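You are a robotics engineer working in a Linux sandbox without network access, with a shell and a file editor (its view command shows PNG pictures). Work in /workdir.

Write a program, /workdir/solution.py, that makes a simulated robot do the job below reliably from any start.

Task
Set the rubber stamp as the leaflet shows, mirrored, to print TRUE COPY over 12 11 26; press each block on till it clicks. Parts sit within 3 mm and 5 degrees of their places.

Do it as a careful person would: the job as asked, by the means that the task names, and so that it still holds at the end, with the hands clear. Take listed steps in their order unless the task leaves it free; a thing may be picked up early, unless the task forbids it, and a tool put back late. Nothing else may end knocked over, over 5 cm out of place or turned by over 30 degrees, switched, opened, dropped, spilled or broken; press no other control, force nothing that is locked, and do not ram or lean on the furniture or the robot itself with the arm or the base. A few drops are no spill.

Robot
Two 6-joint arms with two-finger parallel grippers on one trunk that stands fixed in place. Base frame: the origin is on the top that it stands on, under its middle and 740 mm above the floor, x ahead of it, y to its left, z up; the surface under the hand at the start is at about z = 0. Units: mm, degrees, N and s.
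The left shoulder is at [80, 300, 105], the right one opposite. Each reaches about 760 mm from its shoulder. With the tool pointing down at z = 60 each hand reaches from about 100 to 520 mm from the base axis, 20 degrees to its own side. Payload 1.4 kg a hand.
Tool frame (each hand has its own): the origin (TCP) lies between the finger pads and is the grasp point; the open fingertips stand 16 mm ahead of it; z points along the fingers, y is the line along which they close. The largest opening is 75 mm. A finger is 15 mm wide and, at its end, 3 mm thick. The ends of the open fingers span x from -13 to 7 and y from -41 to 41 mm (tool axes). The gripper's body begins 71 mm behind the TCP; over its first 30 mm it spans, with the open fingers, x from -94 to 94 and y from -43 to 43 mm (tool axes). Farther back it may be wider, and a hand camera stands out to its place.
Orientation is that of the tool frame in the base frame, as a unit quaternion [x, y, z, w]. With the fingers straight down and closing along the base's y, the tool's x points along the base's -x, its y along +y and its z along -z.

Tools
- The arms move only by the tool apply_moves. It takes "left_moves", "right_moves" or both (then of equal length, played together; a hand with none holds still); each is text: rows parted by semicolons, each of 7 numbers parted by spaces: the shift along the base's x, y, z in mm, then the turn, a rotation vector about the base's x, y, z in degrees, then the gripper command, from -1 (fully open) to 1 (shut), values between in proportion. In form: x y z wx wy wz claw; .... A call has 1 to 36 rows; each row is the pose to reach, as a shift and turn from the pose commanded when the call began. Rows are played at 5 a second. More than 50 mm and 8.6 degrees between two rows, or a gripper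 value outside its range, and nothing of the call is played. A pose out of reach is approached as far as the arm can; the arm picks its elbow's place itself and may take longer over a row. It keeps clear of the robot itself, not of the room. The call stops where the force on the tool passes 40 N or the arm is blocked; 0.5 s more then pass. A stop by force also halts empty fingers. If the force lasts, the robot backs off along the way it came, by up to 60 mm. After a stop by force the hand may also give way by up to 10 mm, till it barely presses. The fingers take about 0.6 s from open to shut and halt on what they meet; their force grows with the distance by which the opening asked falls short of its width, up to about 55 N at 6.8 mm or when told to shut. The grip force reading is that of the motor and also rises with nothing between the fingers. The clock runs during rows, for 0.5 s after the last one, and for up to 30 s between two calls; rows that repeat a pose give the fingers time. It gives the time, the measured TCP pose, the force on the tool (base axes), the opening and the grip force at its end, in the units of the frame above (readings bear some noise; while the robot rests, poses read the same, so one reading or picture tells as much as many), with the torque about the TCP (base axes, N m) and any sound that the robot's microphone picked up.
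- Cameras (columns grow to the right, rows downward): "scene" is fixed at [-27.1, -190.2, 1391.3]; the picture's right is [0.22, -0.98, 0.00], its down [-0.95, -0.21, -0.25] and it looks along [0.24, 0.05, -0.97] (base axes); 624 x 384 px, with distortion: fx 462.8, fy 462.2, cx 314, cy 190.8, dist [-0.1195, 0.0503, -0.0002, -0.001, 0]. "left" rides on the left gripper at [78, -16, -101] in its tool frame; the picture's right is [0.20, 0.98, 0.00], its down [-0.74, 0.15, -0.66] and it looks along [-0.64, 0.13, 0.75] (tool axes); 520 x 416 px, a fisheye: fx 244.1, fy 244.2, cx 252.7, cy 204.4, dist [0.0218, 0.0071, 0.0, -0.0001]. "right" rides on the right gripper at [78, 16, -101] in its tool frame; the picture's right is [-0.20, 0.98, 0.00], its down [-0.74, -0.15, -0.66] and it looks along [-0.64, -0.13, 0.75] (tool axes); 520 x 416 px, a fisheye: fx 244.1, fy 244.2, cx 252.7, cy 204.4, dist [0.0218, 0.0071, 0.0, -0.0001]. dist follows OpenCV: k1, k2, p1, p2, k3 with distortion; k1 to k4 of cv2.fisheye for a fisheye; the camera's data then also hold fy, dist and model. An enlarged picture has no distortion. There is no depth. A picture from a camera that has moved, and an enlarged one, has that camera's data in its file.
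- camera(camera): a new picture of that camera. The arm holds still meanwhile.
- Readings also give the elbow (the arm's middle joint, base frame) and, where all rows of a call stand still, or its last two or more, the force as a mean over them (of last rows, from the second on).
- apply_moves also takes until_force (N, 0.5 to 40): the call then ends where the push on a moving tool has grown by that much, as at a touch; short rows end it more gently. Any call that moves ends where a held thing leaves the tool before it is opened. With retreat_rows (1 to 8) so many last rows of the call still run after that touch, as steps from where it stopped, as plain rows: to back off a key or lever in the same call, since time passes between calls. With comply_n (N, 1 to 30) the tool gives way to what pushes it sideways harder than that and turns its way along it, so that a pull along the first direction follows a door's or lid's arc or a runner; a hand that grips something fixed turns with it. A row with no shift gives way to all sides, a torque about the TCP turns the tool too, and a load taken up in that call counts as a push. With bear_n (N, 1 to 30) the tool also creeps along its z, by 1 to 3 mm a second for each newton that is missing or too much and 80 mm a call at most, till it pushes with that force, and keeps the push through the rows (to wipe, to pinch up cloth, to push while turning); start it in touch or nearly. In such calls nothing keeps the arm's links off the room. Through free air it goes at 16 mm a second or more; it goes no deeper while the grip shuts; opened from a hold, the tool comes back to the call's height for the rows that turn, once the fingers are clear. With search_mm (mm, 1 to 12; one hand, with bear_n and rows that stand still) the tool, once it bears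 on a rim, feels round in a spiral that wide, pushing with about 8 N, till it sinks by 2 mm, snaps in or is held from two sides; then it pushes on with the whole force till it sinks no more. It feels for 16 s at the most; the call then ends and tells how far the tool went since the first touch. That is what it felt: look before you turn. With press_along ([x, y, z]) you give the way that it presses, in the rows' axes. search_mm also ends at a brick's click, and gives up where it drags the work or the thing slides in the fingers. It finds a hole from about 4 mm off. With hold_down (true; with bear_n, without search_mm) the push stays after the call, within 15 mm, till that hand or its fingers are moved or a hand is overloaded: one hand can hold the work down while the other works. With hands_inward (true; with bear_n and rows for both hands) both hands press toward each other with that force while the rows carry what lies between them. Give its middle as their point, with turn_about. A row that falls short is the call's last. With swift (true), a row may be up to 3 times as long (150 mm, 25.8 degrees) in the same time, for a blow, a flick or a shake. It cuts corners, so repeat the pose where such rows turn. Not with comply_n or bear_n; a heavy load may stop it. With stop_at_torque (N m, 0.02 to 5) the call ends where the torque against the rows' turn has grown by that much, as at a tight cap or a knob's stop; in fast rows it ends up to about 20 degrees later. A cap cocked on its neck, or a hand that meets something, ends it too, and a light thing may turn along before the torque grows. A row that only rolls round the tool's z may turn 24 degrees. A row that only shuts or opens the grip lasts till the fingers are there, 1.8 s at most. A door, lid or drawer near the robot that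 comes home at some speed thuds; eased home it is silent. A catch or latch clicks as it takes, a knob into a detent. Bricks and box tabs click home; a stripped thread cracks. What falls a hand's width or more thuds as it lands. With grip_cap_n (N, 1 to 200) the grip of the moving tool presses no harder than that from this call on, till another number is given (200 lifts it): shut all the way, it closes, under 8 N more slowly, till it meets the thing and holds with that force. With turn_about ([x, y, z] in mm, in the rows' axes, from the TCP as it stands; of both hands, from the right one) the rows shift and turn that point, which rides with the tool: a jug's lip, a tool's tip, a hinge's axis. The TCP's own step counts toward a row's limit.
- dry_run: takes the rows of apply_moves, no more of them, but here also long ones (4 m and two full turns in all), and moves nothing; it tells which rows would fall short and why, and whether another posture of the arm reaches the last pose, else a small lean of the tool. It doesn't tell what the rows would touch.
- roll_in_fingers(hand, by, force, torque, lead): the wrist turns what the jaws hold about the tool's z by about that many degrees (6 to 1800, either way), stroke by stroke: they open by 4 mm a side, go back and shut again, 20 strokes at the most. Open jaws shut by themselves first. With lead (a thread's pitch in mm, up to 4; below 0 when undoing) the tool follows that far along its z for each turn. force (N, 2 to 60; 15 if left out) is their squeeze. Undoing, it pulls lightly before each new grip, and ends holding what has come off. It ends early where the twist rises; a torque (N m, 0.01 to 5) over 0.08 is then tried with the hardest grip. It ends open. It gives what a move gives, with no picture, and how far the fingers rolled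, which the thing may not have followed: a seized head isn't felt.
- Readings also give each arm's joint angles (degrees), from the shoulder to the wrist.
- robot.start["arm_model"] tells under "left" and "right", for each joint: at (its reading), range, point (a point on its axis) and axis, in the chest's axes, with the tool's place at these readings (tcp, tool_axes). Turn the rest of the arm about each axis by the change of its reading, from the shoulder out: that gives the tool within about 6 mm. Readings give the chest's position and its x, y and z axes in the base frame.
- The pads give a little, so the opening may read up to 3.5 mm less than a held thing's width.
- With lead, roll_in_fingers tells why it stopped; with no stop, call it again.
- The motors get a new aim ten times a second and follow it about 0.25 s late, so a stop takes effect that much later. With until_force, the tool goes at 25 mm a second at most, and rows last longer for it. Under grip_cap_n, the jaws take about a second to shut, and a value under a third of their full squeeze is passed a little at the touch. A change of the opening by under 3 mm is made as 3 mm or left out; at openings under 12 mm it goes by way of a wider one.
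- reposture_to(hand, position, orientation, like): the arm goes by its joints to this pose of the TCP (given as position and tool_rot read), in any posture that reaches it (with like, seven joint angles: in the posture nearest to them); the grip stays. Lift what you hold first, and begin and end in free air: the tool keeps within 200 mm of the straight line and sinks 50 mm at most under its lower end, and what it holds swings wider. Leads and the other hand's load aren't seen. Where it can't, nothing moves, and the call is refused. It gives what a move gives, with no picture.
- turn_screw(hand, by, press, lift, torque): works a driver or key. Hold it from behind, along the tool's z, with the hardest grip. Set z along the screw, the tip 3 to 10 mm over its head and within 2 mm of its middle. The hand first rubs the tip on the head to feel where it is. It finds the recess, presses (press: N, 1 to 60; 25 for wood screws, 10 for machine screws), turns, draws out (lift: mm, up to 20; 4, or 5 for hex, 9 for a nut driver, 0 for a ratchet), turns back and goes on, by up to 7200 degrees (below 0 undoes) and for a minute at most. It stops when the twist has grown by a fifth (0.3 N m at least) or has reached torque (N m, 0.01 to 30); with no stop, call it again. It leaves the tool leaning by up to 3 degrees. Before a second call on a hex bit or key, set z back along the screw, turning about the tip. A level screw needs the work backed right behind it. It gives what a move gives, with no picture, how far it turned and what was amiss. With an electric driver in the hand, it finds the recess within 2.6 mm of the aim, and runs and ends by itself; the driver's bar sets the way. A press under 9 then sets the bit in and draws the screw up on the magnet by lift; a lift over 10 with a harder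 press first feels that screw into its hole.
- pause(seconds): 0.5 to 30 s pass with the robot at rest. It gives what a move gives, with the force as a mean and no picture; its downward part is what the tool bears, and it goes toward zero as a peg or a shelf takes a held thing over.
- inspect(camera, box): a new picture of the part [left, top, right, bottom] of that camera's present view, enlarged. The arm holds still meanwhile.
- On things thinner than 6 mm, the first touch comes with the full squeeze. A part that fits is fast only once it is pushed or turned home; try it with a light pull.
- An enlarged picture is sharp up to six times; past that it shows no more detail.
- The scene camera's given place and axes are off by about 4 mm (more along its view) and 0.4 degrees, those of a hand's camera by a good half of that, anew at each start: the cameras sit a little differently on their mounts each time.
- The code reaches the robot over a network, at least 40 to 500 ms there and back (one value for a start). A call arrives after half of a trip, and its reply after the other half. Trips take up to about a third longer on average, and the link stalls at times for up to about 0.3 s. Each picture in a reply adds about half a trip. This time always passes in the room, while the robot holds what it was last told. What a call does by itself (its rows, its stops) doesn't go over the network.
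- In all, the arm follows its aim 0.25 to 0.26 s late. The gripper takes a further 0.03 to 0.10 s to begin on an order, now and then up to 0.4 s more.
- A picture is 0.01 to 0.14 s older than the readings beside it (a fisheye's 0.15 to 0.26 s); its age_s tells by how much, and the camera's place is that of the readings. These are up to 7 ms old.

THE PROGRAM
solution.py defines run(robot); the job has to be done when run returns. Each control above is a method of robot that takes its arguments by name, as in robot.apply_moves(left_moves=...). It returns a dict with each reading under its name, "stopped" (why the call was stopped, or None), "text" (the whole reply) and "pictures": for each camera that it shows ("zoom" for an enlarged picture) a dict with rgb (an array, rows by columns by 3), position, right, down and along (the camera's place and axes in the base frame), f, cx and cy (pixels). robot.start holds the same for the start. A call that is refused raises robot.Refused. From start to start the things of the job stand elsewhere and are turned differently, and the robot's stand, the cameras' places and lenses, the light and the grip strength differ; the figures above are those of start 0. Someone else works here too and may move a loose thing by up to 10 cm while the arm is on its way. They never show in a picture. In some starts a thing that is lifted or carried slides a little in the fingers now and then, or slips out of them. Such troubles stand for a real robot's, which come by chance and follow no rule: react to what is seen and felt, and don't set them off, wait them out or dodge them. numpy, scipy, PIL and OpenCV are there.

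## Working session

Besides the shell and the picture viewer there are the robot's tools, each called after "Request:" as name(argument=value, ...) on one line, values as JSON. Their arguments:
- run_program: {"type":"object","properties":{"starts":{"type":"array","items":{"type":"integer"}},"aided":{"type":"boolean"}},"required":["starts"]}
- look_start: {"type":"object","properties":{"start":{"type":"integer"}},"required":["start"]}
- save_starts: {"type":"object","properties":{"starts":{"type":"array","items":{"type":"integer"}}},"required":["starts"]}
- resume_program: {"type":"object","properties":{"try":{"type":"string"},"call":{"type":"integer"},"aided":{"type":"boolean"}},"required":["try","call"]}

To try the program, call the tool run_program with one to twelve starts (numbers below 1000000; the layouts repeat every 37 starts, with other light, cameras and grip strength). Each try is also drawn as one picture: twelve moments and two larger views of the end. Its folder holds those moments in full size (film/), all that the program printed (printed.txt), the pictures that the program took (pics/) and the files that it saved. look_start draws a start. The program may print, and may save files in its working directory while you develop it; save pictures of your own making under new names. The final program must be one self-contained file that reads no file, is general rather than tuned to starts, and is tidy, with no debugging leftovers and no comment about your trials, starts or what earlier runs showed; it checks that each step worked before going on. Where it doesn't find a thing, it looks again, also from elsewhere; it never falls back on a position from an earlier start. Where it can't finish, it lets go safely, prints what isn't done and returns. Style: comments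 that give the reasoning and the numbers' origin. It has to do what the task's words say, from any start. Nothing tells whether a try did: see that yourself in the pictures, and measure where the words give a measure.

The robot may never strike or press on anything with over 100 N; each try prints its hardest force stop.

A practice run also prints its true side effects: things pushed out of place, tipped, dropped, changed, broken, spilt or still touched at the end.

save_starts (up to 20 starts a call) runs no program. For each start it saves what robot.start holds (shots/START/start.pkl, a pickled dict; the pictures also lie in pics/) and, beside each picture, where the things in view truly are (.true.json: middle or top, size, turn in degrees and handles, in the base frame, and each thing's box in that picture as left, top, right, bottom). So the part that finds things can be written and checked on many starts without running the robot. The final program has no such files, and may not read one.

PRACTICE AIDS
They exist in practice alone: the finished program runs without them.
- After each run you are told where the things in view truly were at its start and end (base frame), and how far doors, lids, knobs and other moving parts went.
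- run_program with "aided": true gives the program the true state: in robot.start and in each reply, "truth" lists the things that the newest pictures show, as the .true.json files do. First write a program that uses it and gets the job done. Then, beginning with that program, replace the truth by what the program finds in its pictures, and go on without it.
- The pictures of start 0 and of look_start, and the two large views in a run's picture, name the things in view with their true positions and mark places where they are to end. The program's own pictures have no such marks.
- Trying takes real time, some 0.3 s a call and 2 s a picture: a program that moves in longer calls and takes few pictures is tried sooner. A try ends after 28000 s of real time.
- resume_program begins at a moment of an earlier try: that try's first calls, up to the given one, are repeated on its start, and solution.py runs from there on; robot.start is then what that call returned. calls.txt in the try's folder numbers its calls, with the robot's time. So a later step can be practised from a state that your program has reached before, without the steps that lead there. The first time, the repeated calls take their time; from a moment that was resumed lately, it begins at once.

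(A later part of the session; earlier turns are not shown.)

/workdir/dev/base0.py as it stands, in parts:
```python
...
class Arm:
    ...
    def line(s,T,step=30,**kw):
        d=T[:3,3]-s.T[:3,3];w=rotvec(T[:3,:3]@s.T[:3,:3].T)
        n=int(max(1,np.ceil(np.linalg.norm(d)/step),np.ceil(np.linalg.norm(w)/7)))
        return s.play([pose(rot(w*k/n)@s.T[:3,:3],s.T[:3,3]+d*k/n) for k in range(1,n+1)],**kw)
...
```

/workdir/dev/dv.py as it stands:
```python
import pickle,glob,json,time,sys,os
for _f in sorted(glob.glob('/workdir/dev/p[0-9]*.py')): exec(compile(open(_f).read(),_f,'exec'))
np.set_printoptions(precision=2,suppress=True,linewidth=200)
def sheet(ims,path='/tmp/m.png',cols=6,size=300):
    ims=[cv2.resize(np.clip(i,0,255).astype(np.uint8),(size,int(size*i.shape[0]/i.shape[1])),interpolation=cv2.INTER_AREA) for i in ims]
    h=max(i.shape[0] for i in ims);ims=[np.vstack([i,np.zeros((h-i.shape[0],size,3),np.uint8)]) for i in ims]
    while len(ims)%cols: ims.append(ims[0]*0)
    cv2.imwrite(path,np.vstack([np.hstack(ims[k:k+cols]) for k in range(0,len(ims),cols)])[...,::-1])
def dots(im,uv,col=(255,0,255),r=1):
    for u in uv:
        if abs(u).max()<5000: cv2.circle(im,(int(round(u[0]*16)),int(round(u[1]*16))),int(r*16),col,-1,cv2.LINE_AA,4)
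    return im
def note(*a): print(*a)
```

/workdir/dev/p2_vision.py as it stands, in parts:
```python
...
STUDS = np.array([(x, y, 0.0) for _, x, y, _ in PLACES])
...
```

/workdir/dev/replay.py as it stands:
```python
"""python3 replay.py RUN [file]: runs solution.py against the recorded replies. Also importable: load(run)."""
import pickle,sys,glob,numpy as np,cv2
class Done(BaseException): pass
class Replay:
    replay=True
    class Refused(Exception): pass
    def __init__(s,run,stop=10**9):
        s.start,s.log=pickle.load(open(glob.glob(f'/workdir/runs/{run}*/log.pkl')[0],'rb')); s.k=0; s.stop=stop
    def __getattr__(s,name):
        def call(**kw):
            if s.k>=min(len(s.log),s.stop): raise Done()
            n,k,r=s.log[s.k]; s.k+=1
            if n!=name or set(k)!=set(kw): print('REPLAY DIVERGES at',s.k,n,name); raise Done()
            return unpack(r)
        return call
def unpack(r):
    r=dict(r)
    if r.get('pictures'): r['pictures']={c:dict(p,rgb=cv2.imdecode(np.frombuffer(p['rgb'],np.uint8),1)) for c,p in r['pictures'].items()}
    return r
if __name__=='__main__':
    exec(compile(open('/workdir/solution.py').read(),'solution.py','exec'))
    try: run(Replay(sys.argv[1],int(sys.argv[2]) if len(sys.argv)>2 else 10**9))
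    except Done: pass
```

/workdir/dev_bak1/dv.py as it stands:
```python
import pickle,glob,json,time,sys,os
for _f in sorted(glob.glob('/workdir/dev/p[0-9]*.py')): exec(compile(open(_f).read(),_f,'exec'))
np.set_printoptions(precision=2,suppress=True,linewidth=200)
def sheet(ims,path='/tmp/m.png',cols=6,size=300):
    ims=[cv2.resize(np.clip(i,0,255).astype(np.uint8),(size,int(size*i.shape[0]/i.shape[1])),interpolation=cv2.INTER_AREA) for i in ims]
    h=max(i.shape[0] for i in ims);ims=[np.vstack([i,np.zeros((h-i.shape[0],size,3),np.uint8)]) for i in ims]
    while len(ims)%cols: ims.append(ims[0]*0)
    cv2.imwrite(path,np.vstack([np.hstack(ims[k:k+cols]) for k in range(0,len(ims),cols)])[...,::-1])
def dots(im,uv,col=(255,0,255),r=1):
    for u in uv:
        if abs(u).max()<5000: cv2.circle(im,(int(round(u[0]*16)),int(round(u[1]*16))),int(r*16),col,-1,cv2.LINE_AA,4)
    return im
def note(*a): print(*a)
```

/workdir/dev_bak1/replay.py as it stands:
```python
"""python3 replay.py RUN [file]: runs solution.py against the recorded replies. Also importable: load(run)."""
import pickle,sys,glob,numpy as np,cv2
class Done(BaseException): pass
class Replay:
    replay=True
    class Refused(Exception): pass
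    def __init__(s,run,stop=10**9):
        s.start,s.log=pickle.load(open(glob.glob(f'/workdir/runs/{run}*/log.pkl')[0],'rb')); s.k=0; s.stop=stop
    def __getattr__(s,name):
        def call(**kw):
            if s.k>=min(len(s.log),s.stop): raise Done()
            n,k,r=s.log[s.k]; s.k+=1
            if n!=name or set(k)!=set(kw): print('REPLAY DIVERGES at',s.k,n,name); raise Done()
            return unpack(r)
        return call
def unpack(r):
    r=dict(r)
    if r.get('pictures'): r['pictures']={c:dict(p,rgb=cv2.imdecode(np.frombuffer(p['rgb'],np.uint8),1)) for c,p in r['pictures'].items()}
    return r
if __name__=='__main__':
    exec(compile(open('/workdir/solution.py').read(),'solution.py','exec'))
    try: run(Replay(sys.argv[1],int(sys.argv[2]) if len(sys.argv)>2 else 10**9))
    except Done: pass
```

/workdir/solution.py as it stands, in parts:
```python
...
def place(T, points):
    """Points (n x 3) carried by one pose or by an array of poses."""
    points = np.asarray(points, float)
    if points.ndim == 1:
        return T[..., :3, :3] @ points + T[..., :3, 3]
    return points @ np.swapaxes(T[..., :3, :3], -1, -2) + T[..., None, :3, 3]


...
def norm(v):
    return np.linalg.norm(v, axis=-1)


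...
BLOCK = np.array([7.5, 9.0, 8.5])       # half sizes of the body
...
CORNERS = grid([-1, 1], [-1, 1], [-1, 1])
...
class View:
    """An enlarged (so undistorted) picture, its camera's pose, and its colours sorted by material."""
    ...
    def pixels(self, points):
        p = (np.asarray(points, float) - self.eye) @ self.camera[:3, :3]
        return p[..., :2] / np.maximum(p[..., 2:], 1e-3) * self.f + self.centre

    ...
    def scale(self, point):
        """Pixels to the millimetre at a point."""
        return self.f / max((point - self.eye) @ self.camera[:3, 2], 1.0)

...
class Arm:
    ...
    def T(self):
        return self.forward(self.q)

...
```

```bash
cd /workdir/runs; grep -v " play \| miss \| learn \|new block\|survey" 012_start22/notes.txt | cut -c1-260 | tail -75
```

```text
[188]    again 7 0.91 0.04 [ 3.72 -2.84 -3.12  0.94 -0.3   0.92] [0.78 0.23 0.6  1.98 0.79 2.31]
[194] look left [397.47  53.76   7.42] up [ 1.   -0.01 -0.01] 0.94 0.06
[194]    put 0.14 left lean -32 room 3.5 to [375.   100.    10.28] up [ 0.28 -0.    0.96]
[197]    again 1 0.91 0.05 [ 0.73 -1.31 -2.16  0.14 -0.76 -0.88] [0.79 0.1  0.11 0.49 0.96 0.62]
[202]    gripped [ 0.09 -0.55 -0.52  0.24  0.11  0.39]
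[205]    again 1 1.0 0.02 [-0.9  -0.62  0.26 -0.53 -0.36  0.11] [0.83 0.75 0.19 0.73 1.47 3.63]
[211] look left [368.84  97.62   6.8 ] up [-0.01 -0.    1.  ] 0.98 0.08
[211] glyph T -1 0.974 ('1', 1) 0.858
[214]    again 1 0.99 0.03 [-2.49  1.29  3.98 -0.22  1.66 -0.14] [0.73 0.15 0.83 0.59 0.56 0.6 ]
[219]    gripped [-0.32 -0.83  1.62  0.36 -0.19 -0.05]
[222]    mount 1 0.84 0.1 [ 0.86  0.2   0.33 -0.5  -0.64 -0.15] [0.26 0.05 0.18 0.13 0.09 0.06]
[222]    again 1 0.97 0.05 [-0.67  0.96  0.36  0.01 -1.44 -0.94] [1.11 0.21 0.9  1.61 1.07 2.01]
[222]    off 0 [-0.91 -0.57 37.22  0.44  0.22 -1.03]
[224]    mount 3 0.85 0.12 [-1.16 -0.06 -0.08  0.17 -0.31 -0.11] [0.62 0.08 0.31 0.16 0.18 0.11]
[224]    again 1 1.0 0.02 [ 0.14 -0.17  0.02 -0.02 -0.31  0.85] [1.09 0.21 0.87 1.48 1.03 1.79]
[224]    off 1 [ 2.41 -0.13 11.6  -0.57  0.34  0.54]
[226]    mount 9 0.77 0.12 [-8.22 -2.65 -3.02  0.75  0.92 -0.26] [0.94 0.16 0.52 0.39 0.2  0.09]
[226]    again 1 1.0 0.01 [-0.1  -0.11 -0.4   0.09 -0.55 -0.04] [1.1  0.21 0.87 1.46 1.05 1.79]
[226]    off 2 [ 7.9   3.24 14.04 -0.29 -1.67 -0.23]
[228]    mount 1 0.82 0.12 [-0.59 -1.57  0.71 -0.27 -0.16  0.25] [0.3  0.05 0.15 0.11 0.08 0.06]
[228]    again 1 1.0 0.05 [ 0.18 -0.13  0.05  0.5   0.78  0.6 ] [1.08 0.22 0.88 1.51 1.05 1.81]
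[228]    off 3 [-8.7  -4.47  7.51  1.3   2.82  0.53]
[230]    mount 9 0.79 0.13 [-0.12  0.41  0.19  0.09 -0.49 -0.13] [0.45 0.06 0.21 0.2  0.14 0.09]
[230]    again 1 1.0 0.01 [-0.39  0.13  0.36 -0.69 -0.64 -0.52] [1.09 0.21 0.87 1.58 1.04 2.01]
[230]    off 4 [ 3.47 -0.41  9.55 -0.62 -0.29 -0.53]
[232]    mount 9 0.78 0.12 [-1.5  -1.05  0.04 -0.29  0.01  0.1 ] [0.56 0.08 0.28 0.19 0.15 0.09]
[232]    again 9 0.79 0.04 [ 0.18  0.16 -1.23  0.7  -3.32 -0.11] [1.17 0.24 0.85 1.56 1.29 1.73]
[232]    off 5 [ 2.33  1.34 10.67  1.54 -3.28 -0.58]
[234]    mount 9 0.74 0.11 [ 0.67  0.36  0.81 -0.14 -0.06 -0.16] [0.49 0.06 0.22 0.12 0.11 0.08]
[234]    again 1 1.0 0.04 [-0.27 -0.37  1.13 -0.82  3.35  0.51] [1.09 0.22 0.87 1.6  1.05 2.04]
[234]    off 6 [-3.2  -1.54  9.58 -0.98  4.1   0.43]
[236]    pressed [-1.42 -0.3  -9.86] : [81.1, -288.0, 369.1]
right joints allow a turn about the tool's z of: [190.0, -60.0]
the right tool went since the first touch: [-1.1, -0.5, -1.3]

[237]    mount 9 0.74 0.11 [ 0.11 -1.25  0.49 -0.13 -0.02  0.11] [0.48 0.05 0.19 0.19 0.14 0.08]
[237]    again 1 1.0 0.01 [ 0.48  0.6   0.06 -1.24 -1.17  0.09] [1.08 0.22 0.82 1.43 1.07 1.85]
[237]    off end [-0.03  0.02  1.57  0.06  0.33 -0.9 ]
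[240]    mount 1 0.84 0.12 [ 0.92 -0.89  0.77 -0.02 -0.24  0.03] [0.29 0.04 0.17 0.13 0.09 0.06]
[240]    again 1 0.98 0.04 [-0.22 -0.02  1.31  0.34 -0.3  -1.2 ] [0.27 0.06 0.27 0.4  0.47 0.42]
[240] SET 0 [-0.22 -0.02  1.31  0.34 -0.3  -1.2 ]
[243] look left [163.53  73.71   7.55] up [1.   0.   0.01] 0.97 0.06
[243]    put 0.13 left lean 38 room 3.7 to [175.   100.    10.67] up [0.37 0.   0.93]
[245]    again 9 0.84 0.08 [-0.77  1.85 -2.61 -0.89 -1.33  1.14] [0.36 0.13 0.6  0.7  0.43 0.56]
[248]    gripped [-0.33 -0.33  0.75  0.21 -0.57  0.17]
[251]    again 1 1.0 0.02 [ 0.99  0.73 -0.54  2.05  1.03 -1.35] [0.22 0.41 0.75 3.54 0.47 1.31]
[257] look left [174.71  98.11   7.8 ] up [-0. -0.  1.] 0.98 0.07
[257] glyph 6 -1 0.954 ('C', -1) 0.724
[259] look left [282.47 121.32   7.04] up [ 1.   -0.01  0.03] 0.94 0.05
[259]    put 0.09 left lean 43 room 3.2 to [250.   100.    10.08] up [ 0.24 -0.    0.97]
[261]    again 1 0.87 0.08 [ 0.43  0.73 -2.38 -2.07 -3.3   0.73] [0.33 0.14 0.63 0.63 0.41 0.54]
[265]    gripped [-0.5  -0.29 -0.3   0.02 -0.25 -0.16]
[268]    again 1 1.0 0.02 [ 0.33  1.28 -0.02  1.78  8.68 -1.31] [0.56 0.49 0.98 3.78 3.73 0.83]
[274] look left [247.54  96.3    7.61] up [-0.    0.01  1.  ] 0.93 0.07
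[274] glyph R -1 0.973 ('P', -1) 0.888
[277]    again 7 0.97 0.05 [-2.97  1.44  0.72 -0.55  0.46  0.74] [0.41 0.11 0.59 0.5  0.4  0.51]
[282]    gripped [ 4.08 -1.28  0.47  0.31  0.61 -0.14]
[285]    mount 9 0.74 0.1 [ 1.88  0.28  0.45  0.5  -0.62 -0.  ] [0.21 0.06 0.21 0.18 0.11 0.06]
[285]    again 1 1.0 0.03 [ 0.02  1.47  1.93  0.57 -1.46 -0.49] [1.04 0.27 1.14 2.74 0.81 2.62]
[285]    off 0 [-3.36  3.25 31.74 -0.69 -1.29 -0.31]
[287]    mount 9 0.76 0.11 [ 1.34  0.46  0.62  0.51 -0.58 -0.05] [0.23 0.08 0.19 0.16 0.11 0.08]
[287]    again 4 1.0 0.05 [ 0.    1.07  0.78  0.92  2.26 -0.38] [1.48 0.54 1.5  3.   3.7  3.  ]
[287]    off 1 [-3.21  1.77  8.36  0.94  2.58 -0.24]
[289]    mount 1 0.81 0.11 [ 0.74 -0.67  0.24  0.43 -0.76  0.23] [0.2  0.07 0.17 0.16 0.12 0.07]
[289]    again 2 1.0 0.06 [ 4.07 -1.43 -4.34 -0.41  2.07 -1.02] [1.39 0.53 1.59 3.13 3.71 2.71]
[289]    off 2 [ 1.75  1.44  1.6  -0.23  2.39 -1.31]
[291]    mount 9 0.76 0.1 [ 0.39 -0.75  0.6   0.25 -0.82  0.11] [0.21 0.07 0.18 0.14 0.13 0.08]
[291]    again 2 1.0 0.01 [ 2.25 -0.5  -3.55 -0.3  -7.99 -1.1 ] [1.54 2.   1.47 2.82 3.72 2.98]
[291]    off 3 [ 3.12  0.19  0.1  -0.62 -8.45 -1.03]
[293]    mount 9 0.78 0.11 [ 0.76  0.44  0.54  0.28 -0.28  0.  ] [0.22 0.07 0.16 0.12 0.09 0.07]
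[293]    again 9 0.84 0.01 [ 0.61 -0.12 -3.65  0.7  -1.25  2.32] [1.53 0.67 1.45 2.69 3.72 2.87]
[293]    off 4 [-0.11 -0.95  2.62  0.18 -1.93  2.4 ]
[295]    mount 9 0.71 0.12 [-0.36  0.17  0.6   0.61  0.2   0.1 ] [0.23 0.07 0.2  0.2  0.09 0.07]
[295]    again 9 0.42 0.08 [ 0.37 -0.31 -0.36 11.01 -0.55 -1.23] [1.55 0.3  1.47 0.97 3.72 2.17]
[295] TROUBLE the block is not seen in the fingers
```

```bash
cd /workdir/runs; for s in 0 3 9; do echo == $s; grep  "TROUBLE\|glyph\|look\|again\|gripped\|SOUND" 012_start$s/notes.txt | cut -c1-200; done
```

```text
== 0
[34] look right [ 319.77 -428.71    7.82] up [1. 0. 0.] 0.98 0.04
[36]    again 1 1.0 0.04 [-1.9   0.05 -0.69  0.15  6.1   0.39] [2.95 0.51 0.47 0.75 2.87 2.9 ]
[39]    gripped [-0.56 -0.59  0.01  0.09  0.05 -0.02]
[42]    again 7 0.94 0.03 [-4.91  4.12  3.07 -0.07  9.55 -1.04] [0.9  1.81 0.15 0.96 0.97 3.88]
[48] look right [ 314.91 -427.48    8.46] up [ 1.   -0.    0.01] 0.98 0.04
[50]    again 1 1.0 0.02 [ 0.13 -0.9  -1.81 -0.34 -0.66 -1.  ] [0.76 0.35 0.35 0.48 2.75 2.69]
[53]    gripped [-0.21  0.26 -0.36  0.11  0.34  0.41]
[56]    again 1 1.0 0.02 [-1.95  0.6   0.12 -0.23 -0.61 -0.23] [0.83 1.55 0.14 0.71 1.03 3.83]
[62] look right [ 311.34 -428.07    8.17] up [ 0.   -0.01  1.  ] 0.99 0.03
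[62] glyph E -1 0.954 ('6', -1) 0.768
[64] look right [ 214.09 -361.11    8.36] up [ 1.   -0.01 -0.  ] 0.91 0.05
[66]    again 9 0.0 9.0 [ 0.03  0.12  0.23 -0.02 -0.03 -0.01] [2.99 3.   2.14 3.   2.99 3.  ]
[66] TROUBLE a block is no longer as it was seen
[68] look right [ 153.84 -234.65    8.15] up [ 1.   -0.    0.01] 0.93 0.05
[71]    again 1 1.0 0.06 [ 3.96  2.37 -1.65 -0.08 -0.9  -1.  ] [0.73 0.09 0.08 0.48 0.72 0.59]
[76]    gripped [-0.8   0.44  0.56  0.21 -0.02 -0.23]
[79]    again 1 0.96 0.03 [-2.62 -0.63 -0.77  0.28  0.51  2.53] [0.86 2.   0.48 0.77 3.86 3.87]
[86] look right [ 217.79 -172.88    9.45] up [ 0.   -0.01  1.  ] 0.99 0.1
[86] glyph 1 1 0.957 ('T', -1) 0.859
[88] look right [ 351.2  -198.44    6.57] up [ 1.   -0.    0.05] 0.93 0.07
[90]    again 9 0.82 0.03 [ 2.08 -0.83 -2.43  1.99 -3.71 -0.55] [0.35 0.14 0.88 0.58 0.4  0.57]
[93]    gripped [ 0.65  0.66  0.79  0.13 -0.46 -0.12]
[96]    again 1 1.0 0.01 [ 0.   -0.15 -2.34 -0.89  5.93  0.33] [0.56 0.53 0.98 3.76 3.73 0.8 ]
[102] look right [ 353.15 -200.77    7.65] up [0.   0.01 1.  ] 0.93 0.08
[102] glyph Y -1 0.977 ('T', -1) 0.713
[104] look right [ 499.13 -114.46    7.41] up [-0.01  1.   -0.  ] 0.98 0.03
[106]    again 9 0.53 0.02 [-0.81  2.22 -0.86  0.42  0.75  0.66] [0.46 1.   2.72 0.59 0.84 0.77]
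[106] TROUBLE a block is no longer as it was seen
[108] look right [ 174.01 -113.17    7.39] up [1.   0.01 0.  ] 0.87 0.07
[110]    again 9 0.87 0.08 [-0.63 -0.58 -5.09  2.94 -1.52 -0.37] [0.32 0.13 0.68 0.62 0.4  0.53]
[115]    gripped [ 0.33  0.24 -0.86  0.05 -0.03  0.37]
[118]    again 9 0.83 0.04 [ 1.85  0.12  1.59 -0.4   5.28  0.56] [0.19 0.12 0.85 1.38 1.02 0.79]
[124] look right [ 170.04 -108.15    7.97] up [0.01 0.01 1.  ] 0.93 0.07
[124] glyph R 1 0.966 ('P', 1) 0.868
[126] look right [423.51 -41.02   7.81] up [1.   0.01 0.  ] 1.0 0.04
[128]    again 1 0.96 0.06 [ 1.9  -0.4  -0.44  0.04 -4.95  0.1 ] [0.82 0.11 0.44 0.55 0.83 0.61]
[133]    gripped [-1.15  1.   -0.46 -0.34 -0.22 -0.13]
[136]    again 9 0.82 0.05 [-0.14  0.76  0.33  0.32  4.   -0.85] [0.84 0.25 0.73 2.1  0.86 2.17]
[142] look right [425.02 -51.04   8.58] up [ 1.    0.01 -0.  ] 0.93 0.05
[145]    again 1 0.9 0.08 [-1.5  -2.11 -5.61  2.24 -1.41 -0.54] [0.32 0.13 0.66 0.61 0.4  0.52]
[145] TROUBLE a block is no longer as it was seen
== 3
[35] look right [ 345.04 -227.53    6.29] up [ 1.    0.   -0.01] 1.0 0.03
[37]    again 9 0.82 0.09 [-0.23 -0.88 -5.06  2.61 -0.77 -1.61] [0.33 0.14 0.68 0.65 0.42 0.55]
[42]    gripped [-1.95  4.2   0.85 -0.76 -0.34  0.98]
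[45]    again 5 1.0 0.02 [-0.48  2.61 -2.79 -1.72 10.91 -0.26] [0.56 0.49 1.   3.78 3.73 0.83]
[51] look right [ 348.13 -231.12    8.84] up [0.   0.01 1.  ] 0.98 0.09
[51] glyph 1 -1 0.938 ('T', 1) 0.849
[53] look right [ 196.92 -173.68    7.83] up [ 1.   -0.   -0.01] 0.97 0.06
[55]    again 3 1.0 0.03 [-0.4   0.64 -3.56  0.17 -0.08 -1.16] [0.78 0.12 0.5  0.51 0.73 0.57]
[57]    gripped [-0.09 -0.31  1.18  0.11  0.15  0.07]
[60]    again 1 1.0 0.05 [-1.01 -1.35 -0.76 -0.29 -0.2  -0.06] [0.86 0.29 0.67 2.3  0.83 3.1 ]
[66] look right [ 197.99 -150.38    7.55] up [ 1.   -0.01 -0.  ] 0.99 0.03
[69]    again 9 0.83 0.05 [ 0.87  0.06  0.2  -0.32 -0.54 -0.23] [0.26 0.1  0.65 0.41 0.38 0.46]
[73]    gripped [-0.45 -0.67  1.11  0.02 -0.12 -0.37]
[76]    again 1 0.93 0.02 [-1.56  0.26 -4.45  2.35  9.13 -0.28] [0.52 0.21 1.04 1.57 3.44 0.78]
[78] TROUBLE the left arm fell short of its aim
== 9
[38] look right [ 335.39 -329.1     7.64] up [ 1.   -0.01  0.  ] 0.93 0.06
[40]    again 1 0.88 0.09 [-0.1   0.83 -4.18  2.37 -1.01 -1.33] [0.38 0.15 0.72 0.65 0.45 0.55]
[42]    gripped [ 0.53 -0.4   0.4   0.12  0.22 -0.25]
[45]    again 9 0.77 0.03 [ 1.14 -0.35  1.45  1.58  0.19  0.38] [0.69 0.21 1.33 1.95 2.16 1.08]
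[51] look right [ 319.98 -352.17    7.93] up [-0.01  0.01  1.  ] 0.96 0.07
[51] glyph 1 -1 0.946 ('T', 1) 0.849
[55] look right [ 313.02 -281.15    7.95] up [1.   0.01 0.  ] 0.85 0.06
[57]    again 1 1.0 0.02 [-0.27  0.78 -0.4  -0.68 -0.32 -2.33] [1.07 0.38 0.36 0.58 2.88 2.83]
[57] TROUBLE a block is no longer as it was seen
[59] look right [ 222.57 -245.69    8.37] up [1.   0.   0.01] 0.96 0.04
[61]    again 1 1.0 0.03 [-0.37 -2.38  0.55  0.51 -0.97  1.78] [0.6  0.31 0.1  0.41 0.51 0.43]
[64]    gripped [ 0.4  -1.14  0.65  0.04 -0.12  0.46]
[67]    again 9 0.74 0.02 [ 0.56  0.11  0.81 -0.14 -0.58  0.88] [1.31 0.79 0.3  2.   2.99 0.65]
[73] look right [ 175.42 -128.16    8.22] up [ 1.   -0.02 -0.02] 0.88 0.08
[76]    again 9 0.77 0.04 [-2.39 -0.02 -4.71 -0.39 -0.03 -0.81] [0.41 0.18 0.69 1.01 0.5  0.86]
[80]    gripped [-1.15  0.67 -0.07 -0.43 -0.71  0.29]
[83]    again 9 0.73 0.04 [ 2.01  1.85  0.7  -0.91  0.34 -0.72] [0.66 0.2  1.22 1.6  1.97 1.03]
[89] look left [191.8   77.97   7.66] up [-0.01  0.    1.  ] 0.88 0.07
[89] glyph 6 1 0.93 ('C', 1) 0.706
[92] look right [ 369.18 -249.98    4.56] up [ 0.98  0.13 -0.11] 0.83 0.09
[94]    again 9 0.44 0.07 [ 3.55 -0.7   1.68 -0.12  4.82  6.81] [1.01 0.63 0.24 0.74 1.84 1.08]
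[94] TROUBLE a block is no longer as it was seen
[96] look right [ 165.73 -224.19    8.22] up [1.   0.01 0.01] 0.98 0.03
[98]    again 1 0.93 0.03 [-0.45  0.83  2.45 -0.03  0.32  1.46] [0.6  0.1  0.33 0.45 0.42 0.55]
[101]    gripped [-0.11  0.22  0.3  -0.01  0.05  0.22]
[105]    again 9 0.7 0.04 [ 0.76  0.01 -0.68 -0.66  7.13 -0.32] [1.44 0.32 0.64 1.59 0.58 3.  ]
[111] look right [ 174.68 -127.73    7.62] up [ 1.   -0.01  0.02] 0.96 0.05
[113]    again 1 0.93 0.05 [ 1.52  0.22 -0.35  0.2  -0.89 -0.15] [0.81 0.1  0.09 0.47 0.75 0.6 ]
[115]    gripped [-0.39  0.21  1.1  -0.16  0.15 -0.08]
[118]    again 1 1.0 0.01 [-1.91  0.69  0.4   0.01  0.14 -2.15] [0.88 0.46 0.31 0.76 2.42 3.27]
[124] look right [ 172.19 -133.44    8.05] up [0. 0. 1.] 0.93 0.08
[124] glyph Y -1 0.962 ('T', -1) 0.68
[126] look right [ 500.32 -200.51    7.38] up [ 1.   -0.   -0.01] 0.8 0.09
[128]    again 1 0.86 0.09 [-1.26  0.34 -6.11  2.79 -0.81 -1.29] [0.35 0.16 0.73 0.66 0.41 0.57]
[130]    gripped [ 0.41 -1.27 -0.37  0.31 -0.51 -0.41]
[133]    again 9 0.7 0.01 [ 2.43 -2.39  1.35 -3.69  1.88  0.96] [0.65 0.5  1.38 3.73 2.95 1.14]
[139] look right [ 428.31 -202.82    7.85] up [-0. -0.  1.] 0.98 0.07
[139] glyph C -1 0.957 ('O', 1) 0.833
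[141] look right [ 453.9  -250.74    7.54] up [ 1.   -0.01 -0.01] 0.85 0.07
[143]    again 7 0.84 0.03 [ 1.3  -0.7  -4.05  0.23 -0.28 -0.38] [0.35 0.14 0.92 0.6  0.4  0.56]
[143] TROUBLE a block is no longer as it was seen
```

```bash
cd /workdir/dev; cat > dbg.py <<'E'
"""capture(run): replays run's own solution.py, returns [(k, kind, view, T0, fitT, extra)]"""
import pickle,glob,sys,numpy as np,cv2
sys.path.insert(0,'/workdir/dev')
from replay import Replay,Done
def capture(run,stop=10**9):
    g={'__name__':'x'}; exec(compile(open(glob.glob(f'/workdir/runs/{run}/solution.py')[0]).read(),'sol','exec'),g)
    g['note']=lambda *a:None; out=[]; R=Replay(run+'/../'+run,stop)
    J=g['Job']; fa=J.find_again
    def pack(view): return dict(view.__dict__)
    def find_again(self,view,T,sigma,boxes=()):
        f=fa(self,view,T,sigma,boxes); arm=min(self.arms,key=lambda a:np.linalg.norm(a.T[:3,3]-view.eye))
        out.append(dict(k=R.k,kind='held' if arm.load else 'block',view=dict(camera=view.camera,covered=view.covered,in_eye=view.in_eye),pic=R.log[R.k-1][2]['pictures']['zoom'],T0=T,T=f and f.T,tool=arm.T,width=arm.width,side=arm.side,boxes=list(boxes),mount=self.room.mount,filled=set(self.room.filled))); return f
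    J.find_again=find_again
    try: g['_run'](R)
    except Done: pass
    return out
if __name__=='__main__':
    for run in sys.argv[1:]: pickle.dump(capture(run),open(f'/tmp/cap_{run}.pkl','wb'))
E
cat >> dv.py <<'E'
def mkview(c):
    p=dict(c['pic']); p['rgb']=cv2.imdecode(np.frombuffer(p['rgb'],np.uint8),1); v=View(p,c['view']['camera']); v.covered=c['view']['covered']; v.raw=p['rgb']; return v
def wire(im,v,T,col,half=None):
    half=BLOCK if half is None else half
    P=v.pixels(place(T,CORNERS*half))
    for i in range(8):
        for j in range(i):
            if np.abs(CORNERS[i]-CORNERS[j]).sum()==2: cv2.line(im,tuple(int(x) for x in P[i]*16),tuple(int(x) for x in P[j]*16),col,1,cv2.LINE_AA,4)
def crop(im,v,at,mm=20,size=300):
    c=v.pixels(at); h=mm*v.scale(at); M=np.array([[size/2/h,0,size/2-c[0]*size/2/h],[0,size/2/h,size/2-c[1]*size/2/h]]); return cv2.warpAffine(im,M,(size,size),flags=cv2.INTER_AREA)
def label(im,t): cv2.putText(im,t,(3,14),0,0.5,(255,255,0),1,cv2.LINE_AA); return im
def rim(im,v):
    e=v.covered.astype(np.uint8); im[cv2.dilate(e,np.ones((3,3)))>e]=(0,120,255)
E
(python3 dbg.py 012_start0 012_start3 012_start9 & python3 dbg.py 012_start22; wait)
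cat > /tmp/a.py <<'E'
exec(open('dv.py').read())
ims=[]
for st in (0,9,3):
  for c in pickle.load(open(f'/tmp/cap_012_start{st}.pkl','rb')):
    if c['kind']!='block': continue
    v=mkview(c); im=v.raw.copy(); rim(im,v); wire(im,v,c['T0'],(255,255,0))
    if c['T'] is not None: wire(im,v,c['T'],(255,0,255))
    ims.append(label(crop(im,v,c['T0'][:3,3],24),f"{st} {c['k']}"))
sheet(ims,cols=6)
E
python3 - < /tmp/a.py
```

```text
(no output)
```

View /tmp/m.png

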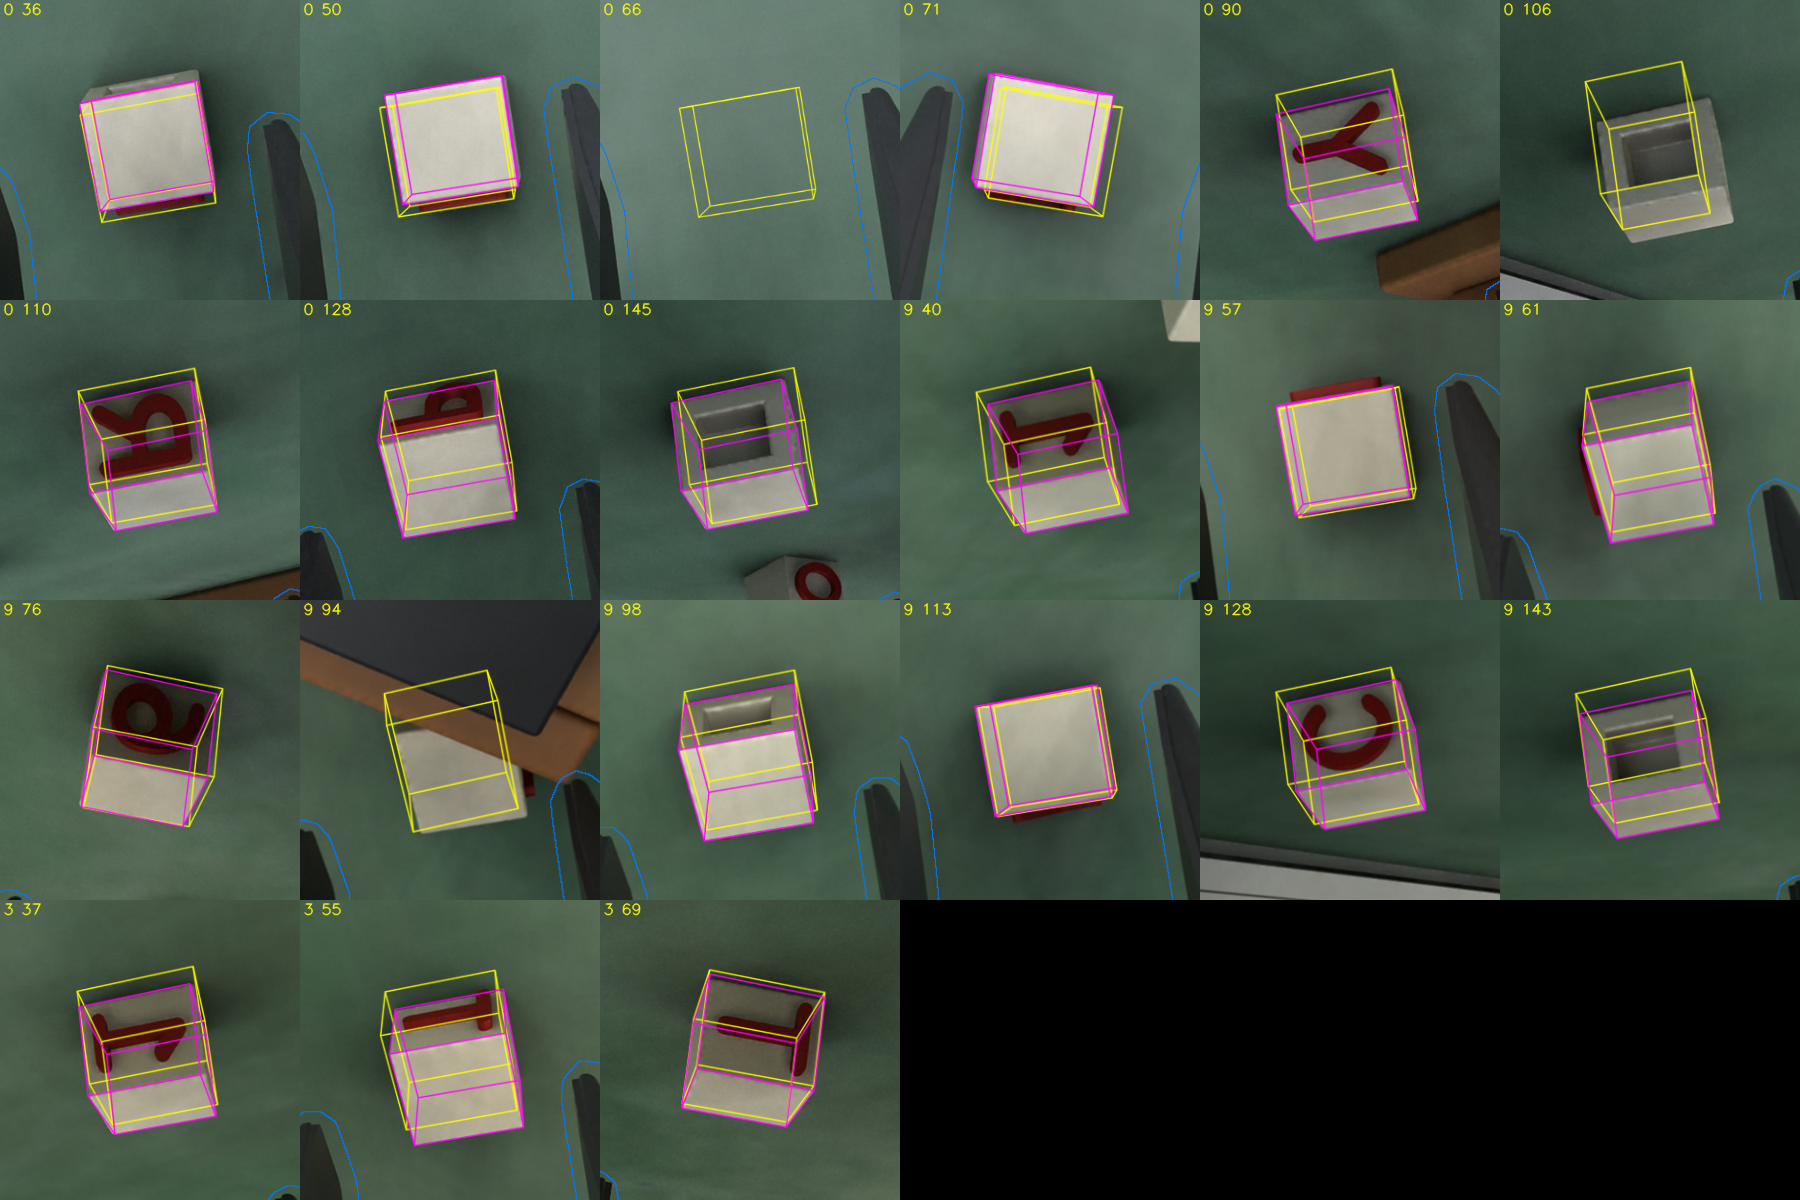

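```bash
cd /workdir/dev; cat > /tmp/a.py <<'E'
exec(open('dv.py').read())
ims=[]
for st in (22,):
  for c in pickle.load(open(f'/tmp/cap_012_start{st}.pkl','rb')):
    if c['k'] not in (222,224,226,228,234,237,240,285,287,289,291,295): continue
    v=mkview(c); im=v.raw.copy(); rim(im,v)
    if c['T'] is not None: wire(im,v,c['T'],(255,0,255))
    ims.append(label(im,f"{st} {c['k']}"))
sheet(ims,cols=4,size=480)
E
python3 - < /tmp/a.py
```

```text
(no output)
```

View /tmp/m.png

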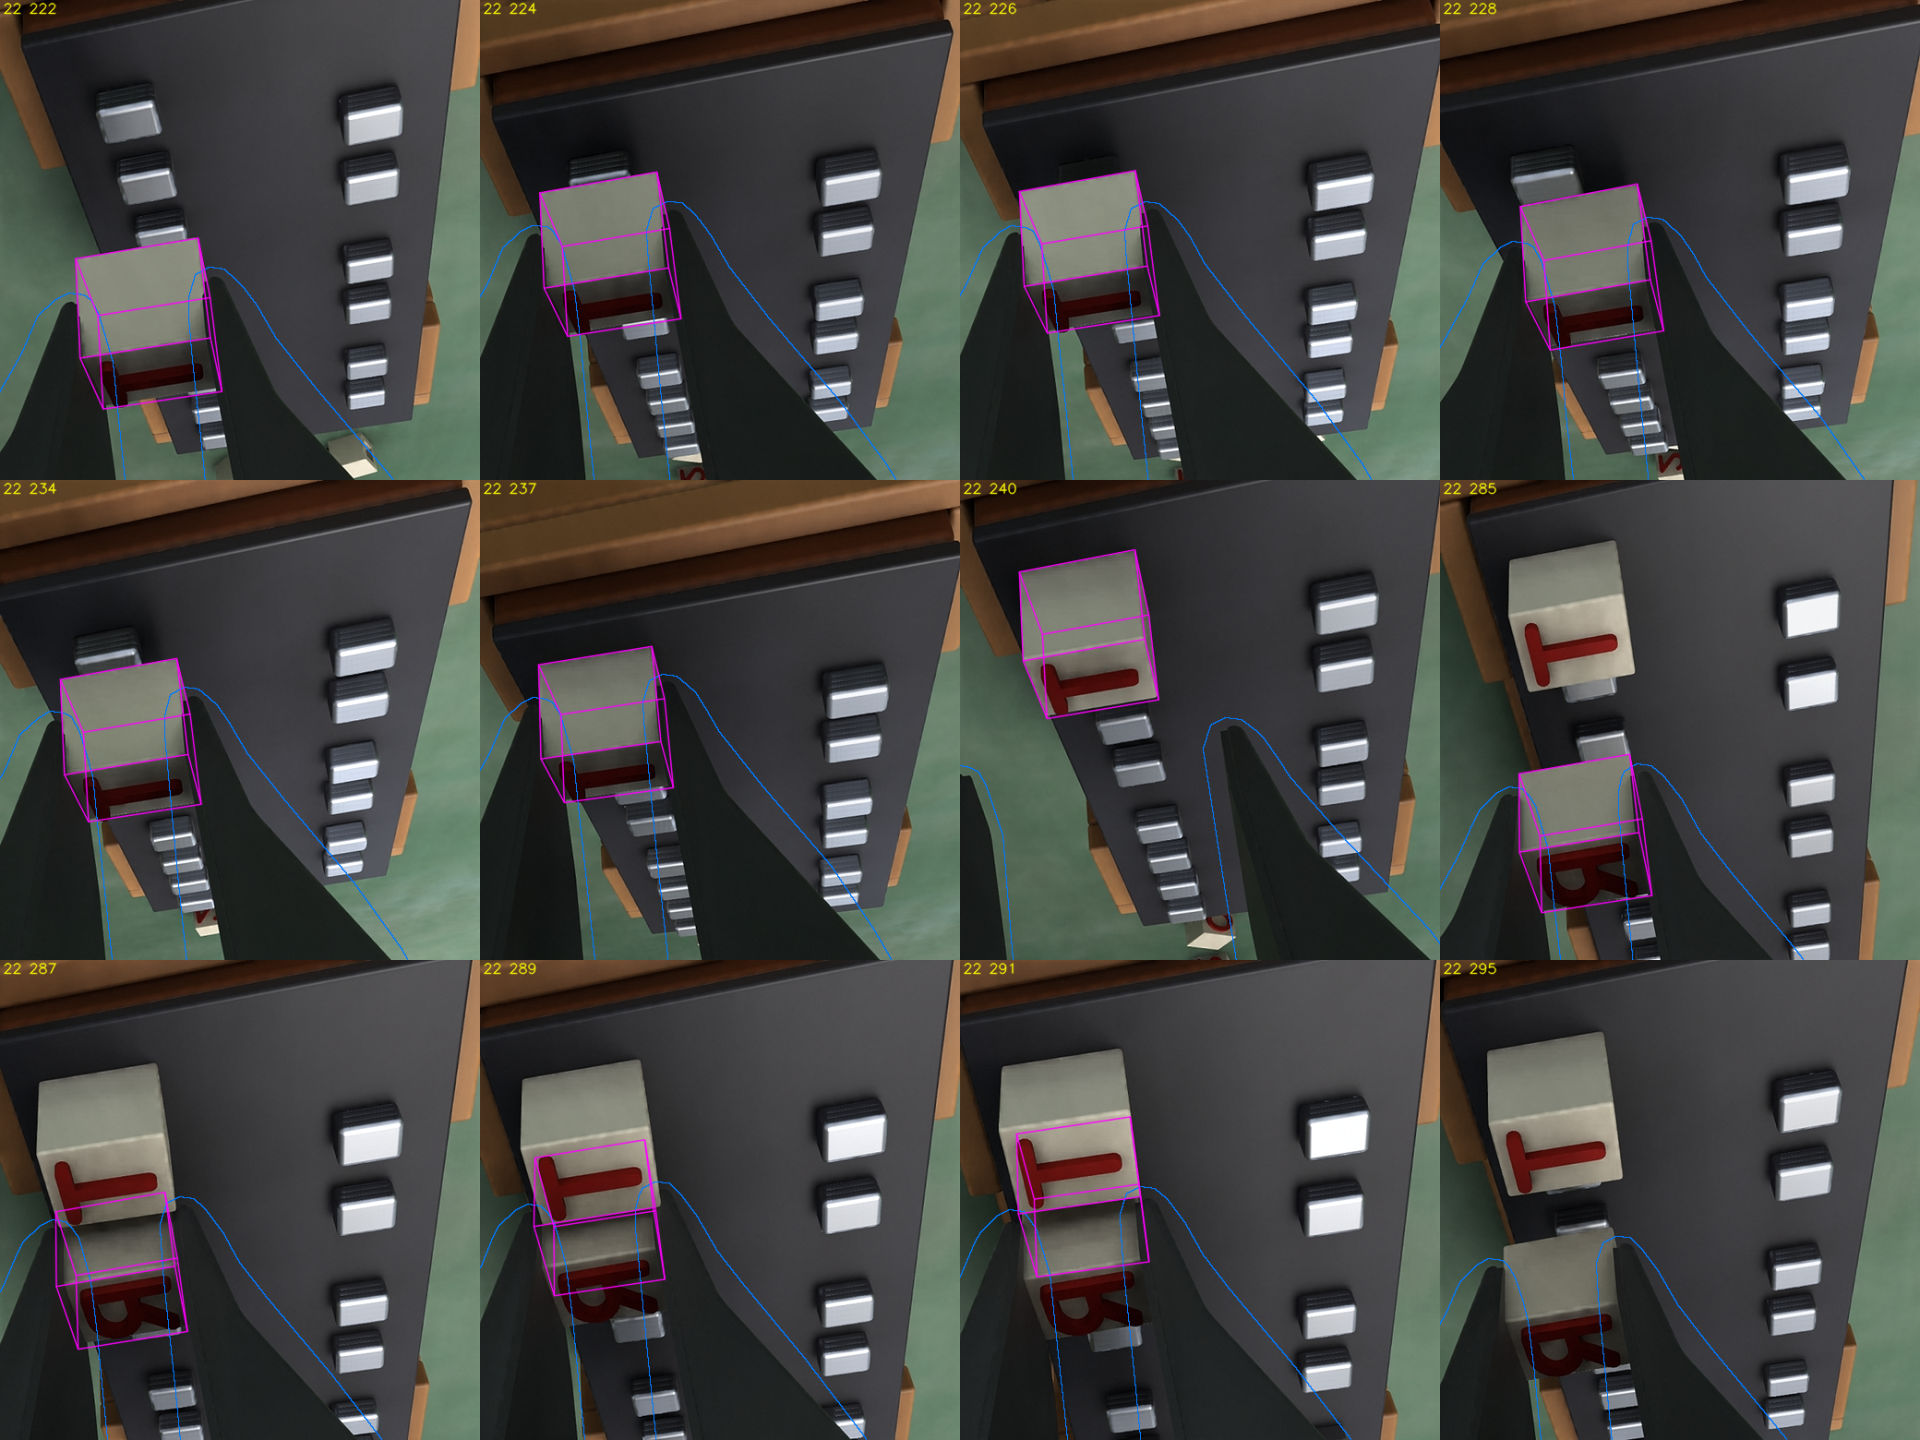

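```bash
cd /workdir/dev; cat > /tmp/a.py <<'E'
exec(open('dv.py').read())
from replay import *
R=Replay('012_start22')
for k in (235,237,238): print(R.log[k][1], R.log[k][2]['text'],[x for x in R.log[k][2]][-6:])
ims=[]
C={c['k']:c for c in pickle.load(open(f'/tmp/cap_012_start22.pkl','rb'))}
def big(c,at,mm,gain=1):
    v=mkview(c); im=(255*(v.raw/255.)**0.6).astype(np.uint8); cc=v.pixels(at); h=mm*v.scale(at); size=600
    M=np.array([[size/2/h,0,size/2-cc[0]*size/2/h],[0,size/2/h,size/2-cc[1]*size/2/h]]); return cv2.warpAffine(im,M,(size,size),flags=cv2.INTER_CUBIC)
c=C[289]; ims.append(big(c,place(c['mount'],STUDS[8]+[0,0,3]),10)); ims.append(big(c,place(c['mount'],STUDS[0]+[0,0,9]),16))
c=C[222]; ims.append(big(c,place(c['mount'],STUDS[8]+[0,0,3]),10)); ims.append(big(c,c['T'][:3,3],16))
c=C[245]; ims.append(big(c,c['T'][:3,3],16))
c=C[214]; ims.append(big(c,c['T'][:3,3],16))
sheet(ims,cols=3,size=600)
E
python3 - < /tmp/a.py; sed -n '/^\[23[3-9]\]/p' ../runs/012_start22/notes.txt | cut -c1-250
```

```text
{'right_moves': '0.000 0.000 0.000 0.000 0.000 0.000 1.000; 0.000 0.000 0.000 0.000 0.000 0.000 1.000; 0.000 0.000 0.000 0.000 0.000 0.000 1.000', 'bear_n': 30, 'search_mm': 3, 'press_along': [0, 0, -1]} time: 508.4
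left_position: [245.7, 299.7, 270.2]
left_tool_rot: [0.001, 0.954, 0.0, 0.299]
left_wrist_force: [-0.3, -1.1, 0.9]
left_mean force: [0.67, -1.08, 1.32]
left_ft_torque: [0.03, 0.04, 0.0]
left_width: 35.6
left_finger_force: 0.1
left_joint angles: [0.1, -29.9, 0.0, 94.7, 80.4, 90.0, 0.0]
left_elbow: [-52.1, 299.9, 334.0]
right_position: [315.9, -132.6, 102.5]
right_tool_rot: [-0.683, 0.703, 0.138, 0.146]
right_wrist_force: [-0.1, 1.3, 0.7]
right_mean force: [-0.77, -1.27, 9.45]
right_ft_torque: [-0.16, 0.1, -0.09]
right_width: 17.4
right_finger_force: 33.3
right_joint angles: [29.2, 1.0, 0.0, 108.3, 58.2, 70.4, -57.0]
right_elbow: [81.1, -288.0, 369.1]
right joints allow a turn about the tool's z of: [190.0, -60.0]
the right tool went since the first touch: [-1.1, -0.5, -1.3]
chest position: [-0.1, -0.0, 105.0]
chest axes: [[1.0, 0.0, 0.0], [0.0, 1.0, 0.0], [0.0, 0.0, 1.0]]
heard: snap
stopped in row 3 (right hand): it sank and bears again, or is held from two sides; the commanded pose is now the measured one ['the right tool went since the first touch', 'chest position', 'chest axes', 'heard', 'stopped in row 3 (right hand)', 'pictures']
{'right_moves': '0.000 0.000 0.000 0.000 0.000 0.000 0.067; 0.000 0.000 0.000 0.000 0.000 0.000 0.067; 0.000 0.000 0.000 0.000 0.000 0.000 0.067', 'grip_cap_n': 35.0} time: 510.8
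left_position: [245.6, 299.6, 270.1]
left_tool_rot: [0.001, 0.954, 0.0, 0.299]
left_wrist_force: [-0.3, 0.4, -0.1]
left_mean force: [0.09, -0.1, 0.2]
left_ft_torque: [0.01, -0.02, 0.0]
left_width: 35.6
left_finger_force: 0.0
left_joint angles: [0.1, -29.9, 0.0, 94.7, 80.4, 90.0, 0.0]
left_elbow: [-52.1, 299.9, 334.0]
right_position: [316.4, -132.8, 102.0]
right_tool_rot: [-0.682, 0.703, 0.139, 0.145]
right_wrist_force: [-0.6, -0.3, 0.5]
right_mean force: [-1.02, -0.47, -0.1]
right_ft_torque: [0.0, 0.04, -0.02]
right_width: 35.3
right_finger_force: 0.0
right_joint angles: [29.1, 1.1, 0.0, 108.3, 58.1, 70.3, -57.0]
right_elbow: [82.0, -288.0, 368.9]
right joints allow a turn about the tool's z of: [190.0, -60.0]
chest position: [-0.1, -0.0, 105.0]
chest axes: [[1.0, 0.0, 0.0], [0.0, 1.0, 0.0], [0.0, 0.0, 1.0]] ['right_joint angles', 'right_elbow', "right joints allow a turn about the tool's z of", 'chest position', 'chest axes', 'pictures']
{'right_moves': '-0.152 -0.158 15.859 0.162 -0.288 -0.000 0.067; -0.234 -0.276 26.527 0.162 -0.288 -0.000 0.067; -0.167 -0.310 35.763 0.022 -0.038 -0.000 0.067; -0.167 -0.310 35.763 0.022 -0.038 -0.000 0.067'} time: 512.4
left_position: [245.6, 299.6, 270.1]
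left_tool_rot: [0.001, 0.954, 0.0, 0.299]
left_wrist_force: [0.4, -0.1, 0.7]
left_ft_torque: [-0.01, 0.0, 0.04]
left_width: 35.6
left_finger_force: 0.0
left_joint angles: [0.1, -29.9, 0.0, 94.7, 80.4, 90.0, 0.0]
left_elbow: [-52.1, 299.9, 334.0]
right_position: [316.5, -133.2, 130.3]
right_tool_rot: [-0.682, 0.704, 0.139, 0.142]
right_wrist_force: [-1.0, 0.3, -1.8]
right_ft_torque: [0.02, -0.04, 0.01]
right_width: 35.3
right_finger_force: 0.2
right_joint angles: [29.1, 1.1, 0.0, 101.8, 64.9, 70.3, -57.1]
right_elbow: [82.0, -288.0, 368.9]
right joints allow a turn about the tool's z of: [190.0, -60.0]
chest position: [-0.1, -0.0, 105.0]
chest axes: [[1.0, 0.0, 0.0], [0.0, 1.0, 0.0], [0.0, 0.0, 1.0]] ['right_joint angles', 'right_elbow', "right joints allow a turn about the tool's z of", 'chest position', 'chest axes', 'pictures']
[233]    play right 2 {} lead [-0.25  0.3   0.24 -0.27 -0.33 -0.7 ] F [1.3 1.5 0.4] w 17.4 
[233]      miss [-0.19 -0.3   0.37 -0.47 -0.58  0.28] [-0.25  0.73  0.28]
[234]    mount 9 0.74 0.11 [ 0.67  0.36  0.81 -0.14 -0.06 -0.16] [0.49 0.06 0.22 0.12 0.11 0.08]
[234]    learn right [ 0.67  0.36  0.81 -0.14 -0.06 -0.16] 1.7
[234]    again 1 1.0 0.04 [-0.27 -0.37  1.13 -0.82  3.35  0.51] [1.09 0.22 0.87 1.6  1.05 2.04]
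[234]    off 6 [-3.2  -1.54  9.58 -0.98  4.1   0.43]
[235]    play right 2 {} lead [ 0.27  1.18 -0.75  0.5   0.57 -0.03] F [-1.9 -1.9 -1.1] w 17.4 
[235]      miss [ 0.18 -0.54  0.14  0.24  0.25  0.45] [-1.99 -0.65  1.88]
[236]    play right 3 {'bear_n': 30, 'search_mm': 3, 'press_along': [0, 0, -1]} lead [ 0.43  2.71 -4.89  5.17  1.29 -0.54] F [-0.1  1.3  0.7] w 17.4 stopped in row 3 (right hand): it sank and bears again, or is held from two sides; the commanded pose
[236]    pressed [-1.42 -0.3  -9.86] : [81.1, -288.0, 369.1]
[237]    mount 9 0.74 0.11 [ 0.11 -1.25  0.49 -0.13 -0.02  0.11] [0.48 0.05 0.19 0.19 0.14 0.08]
[237]    learn right [ 0.11 -1.25  0.49 -0.13 -0.02  0.11] 2.4
[237]    again 1 1.0 0.01 [ 0.48  0.6   0.06 -1.24 -1.17  0.09] [1.08 0.22 0.82 1.43 1.07 1.85]
[237]    off end [-0.03  0.02  1.57  0.06  0.33 -0.9 ]
[238]    play right 3 {'grip_cap_n': 35.0} lead [ 0.14 -0.22  0.12 -0.07  0.12  0.07] F [-0.6 -0.3  0.5] w 35.3 
[239]    play right 4 {} lead [ 0.12 -0.55 -1.19  1.19  0.02  0.05] F [-1.   0.3 -1.8] w 35.3 
[239]      miss [ 0.02  0.21  0.58 -0.45  0.1   0.03] [-0.21 -0.37 -3.73]
```

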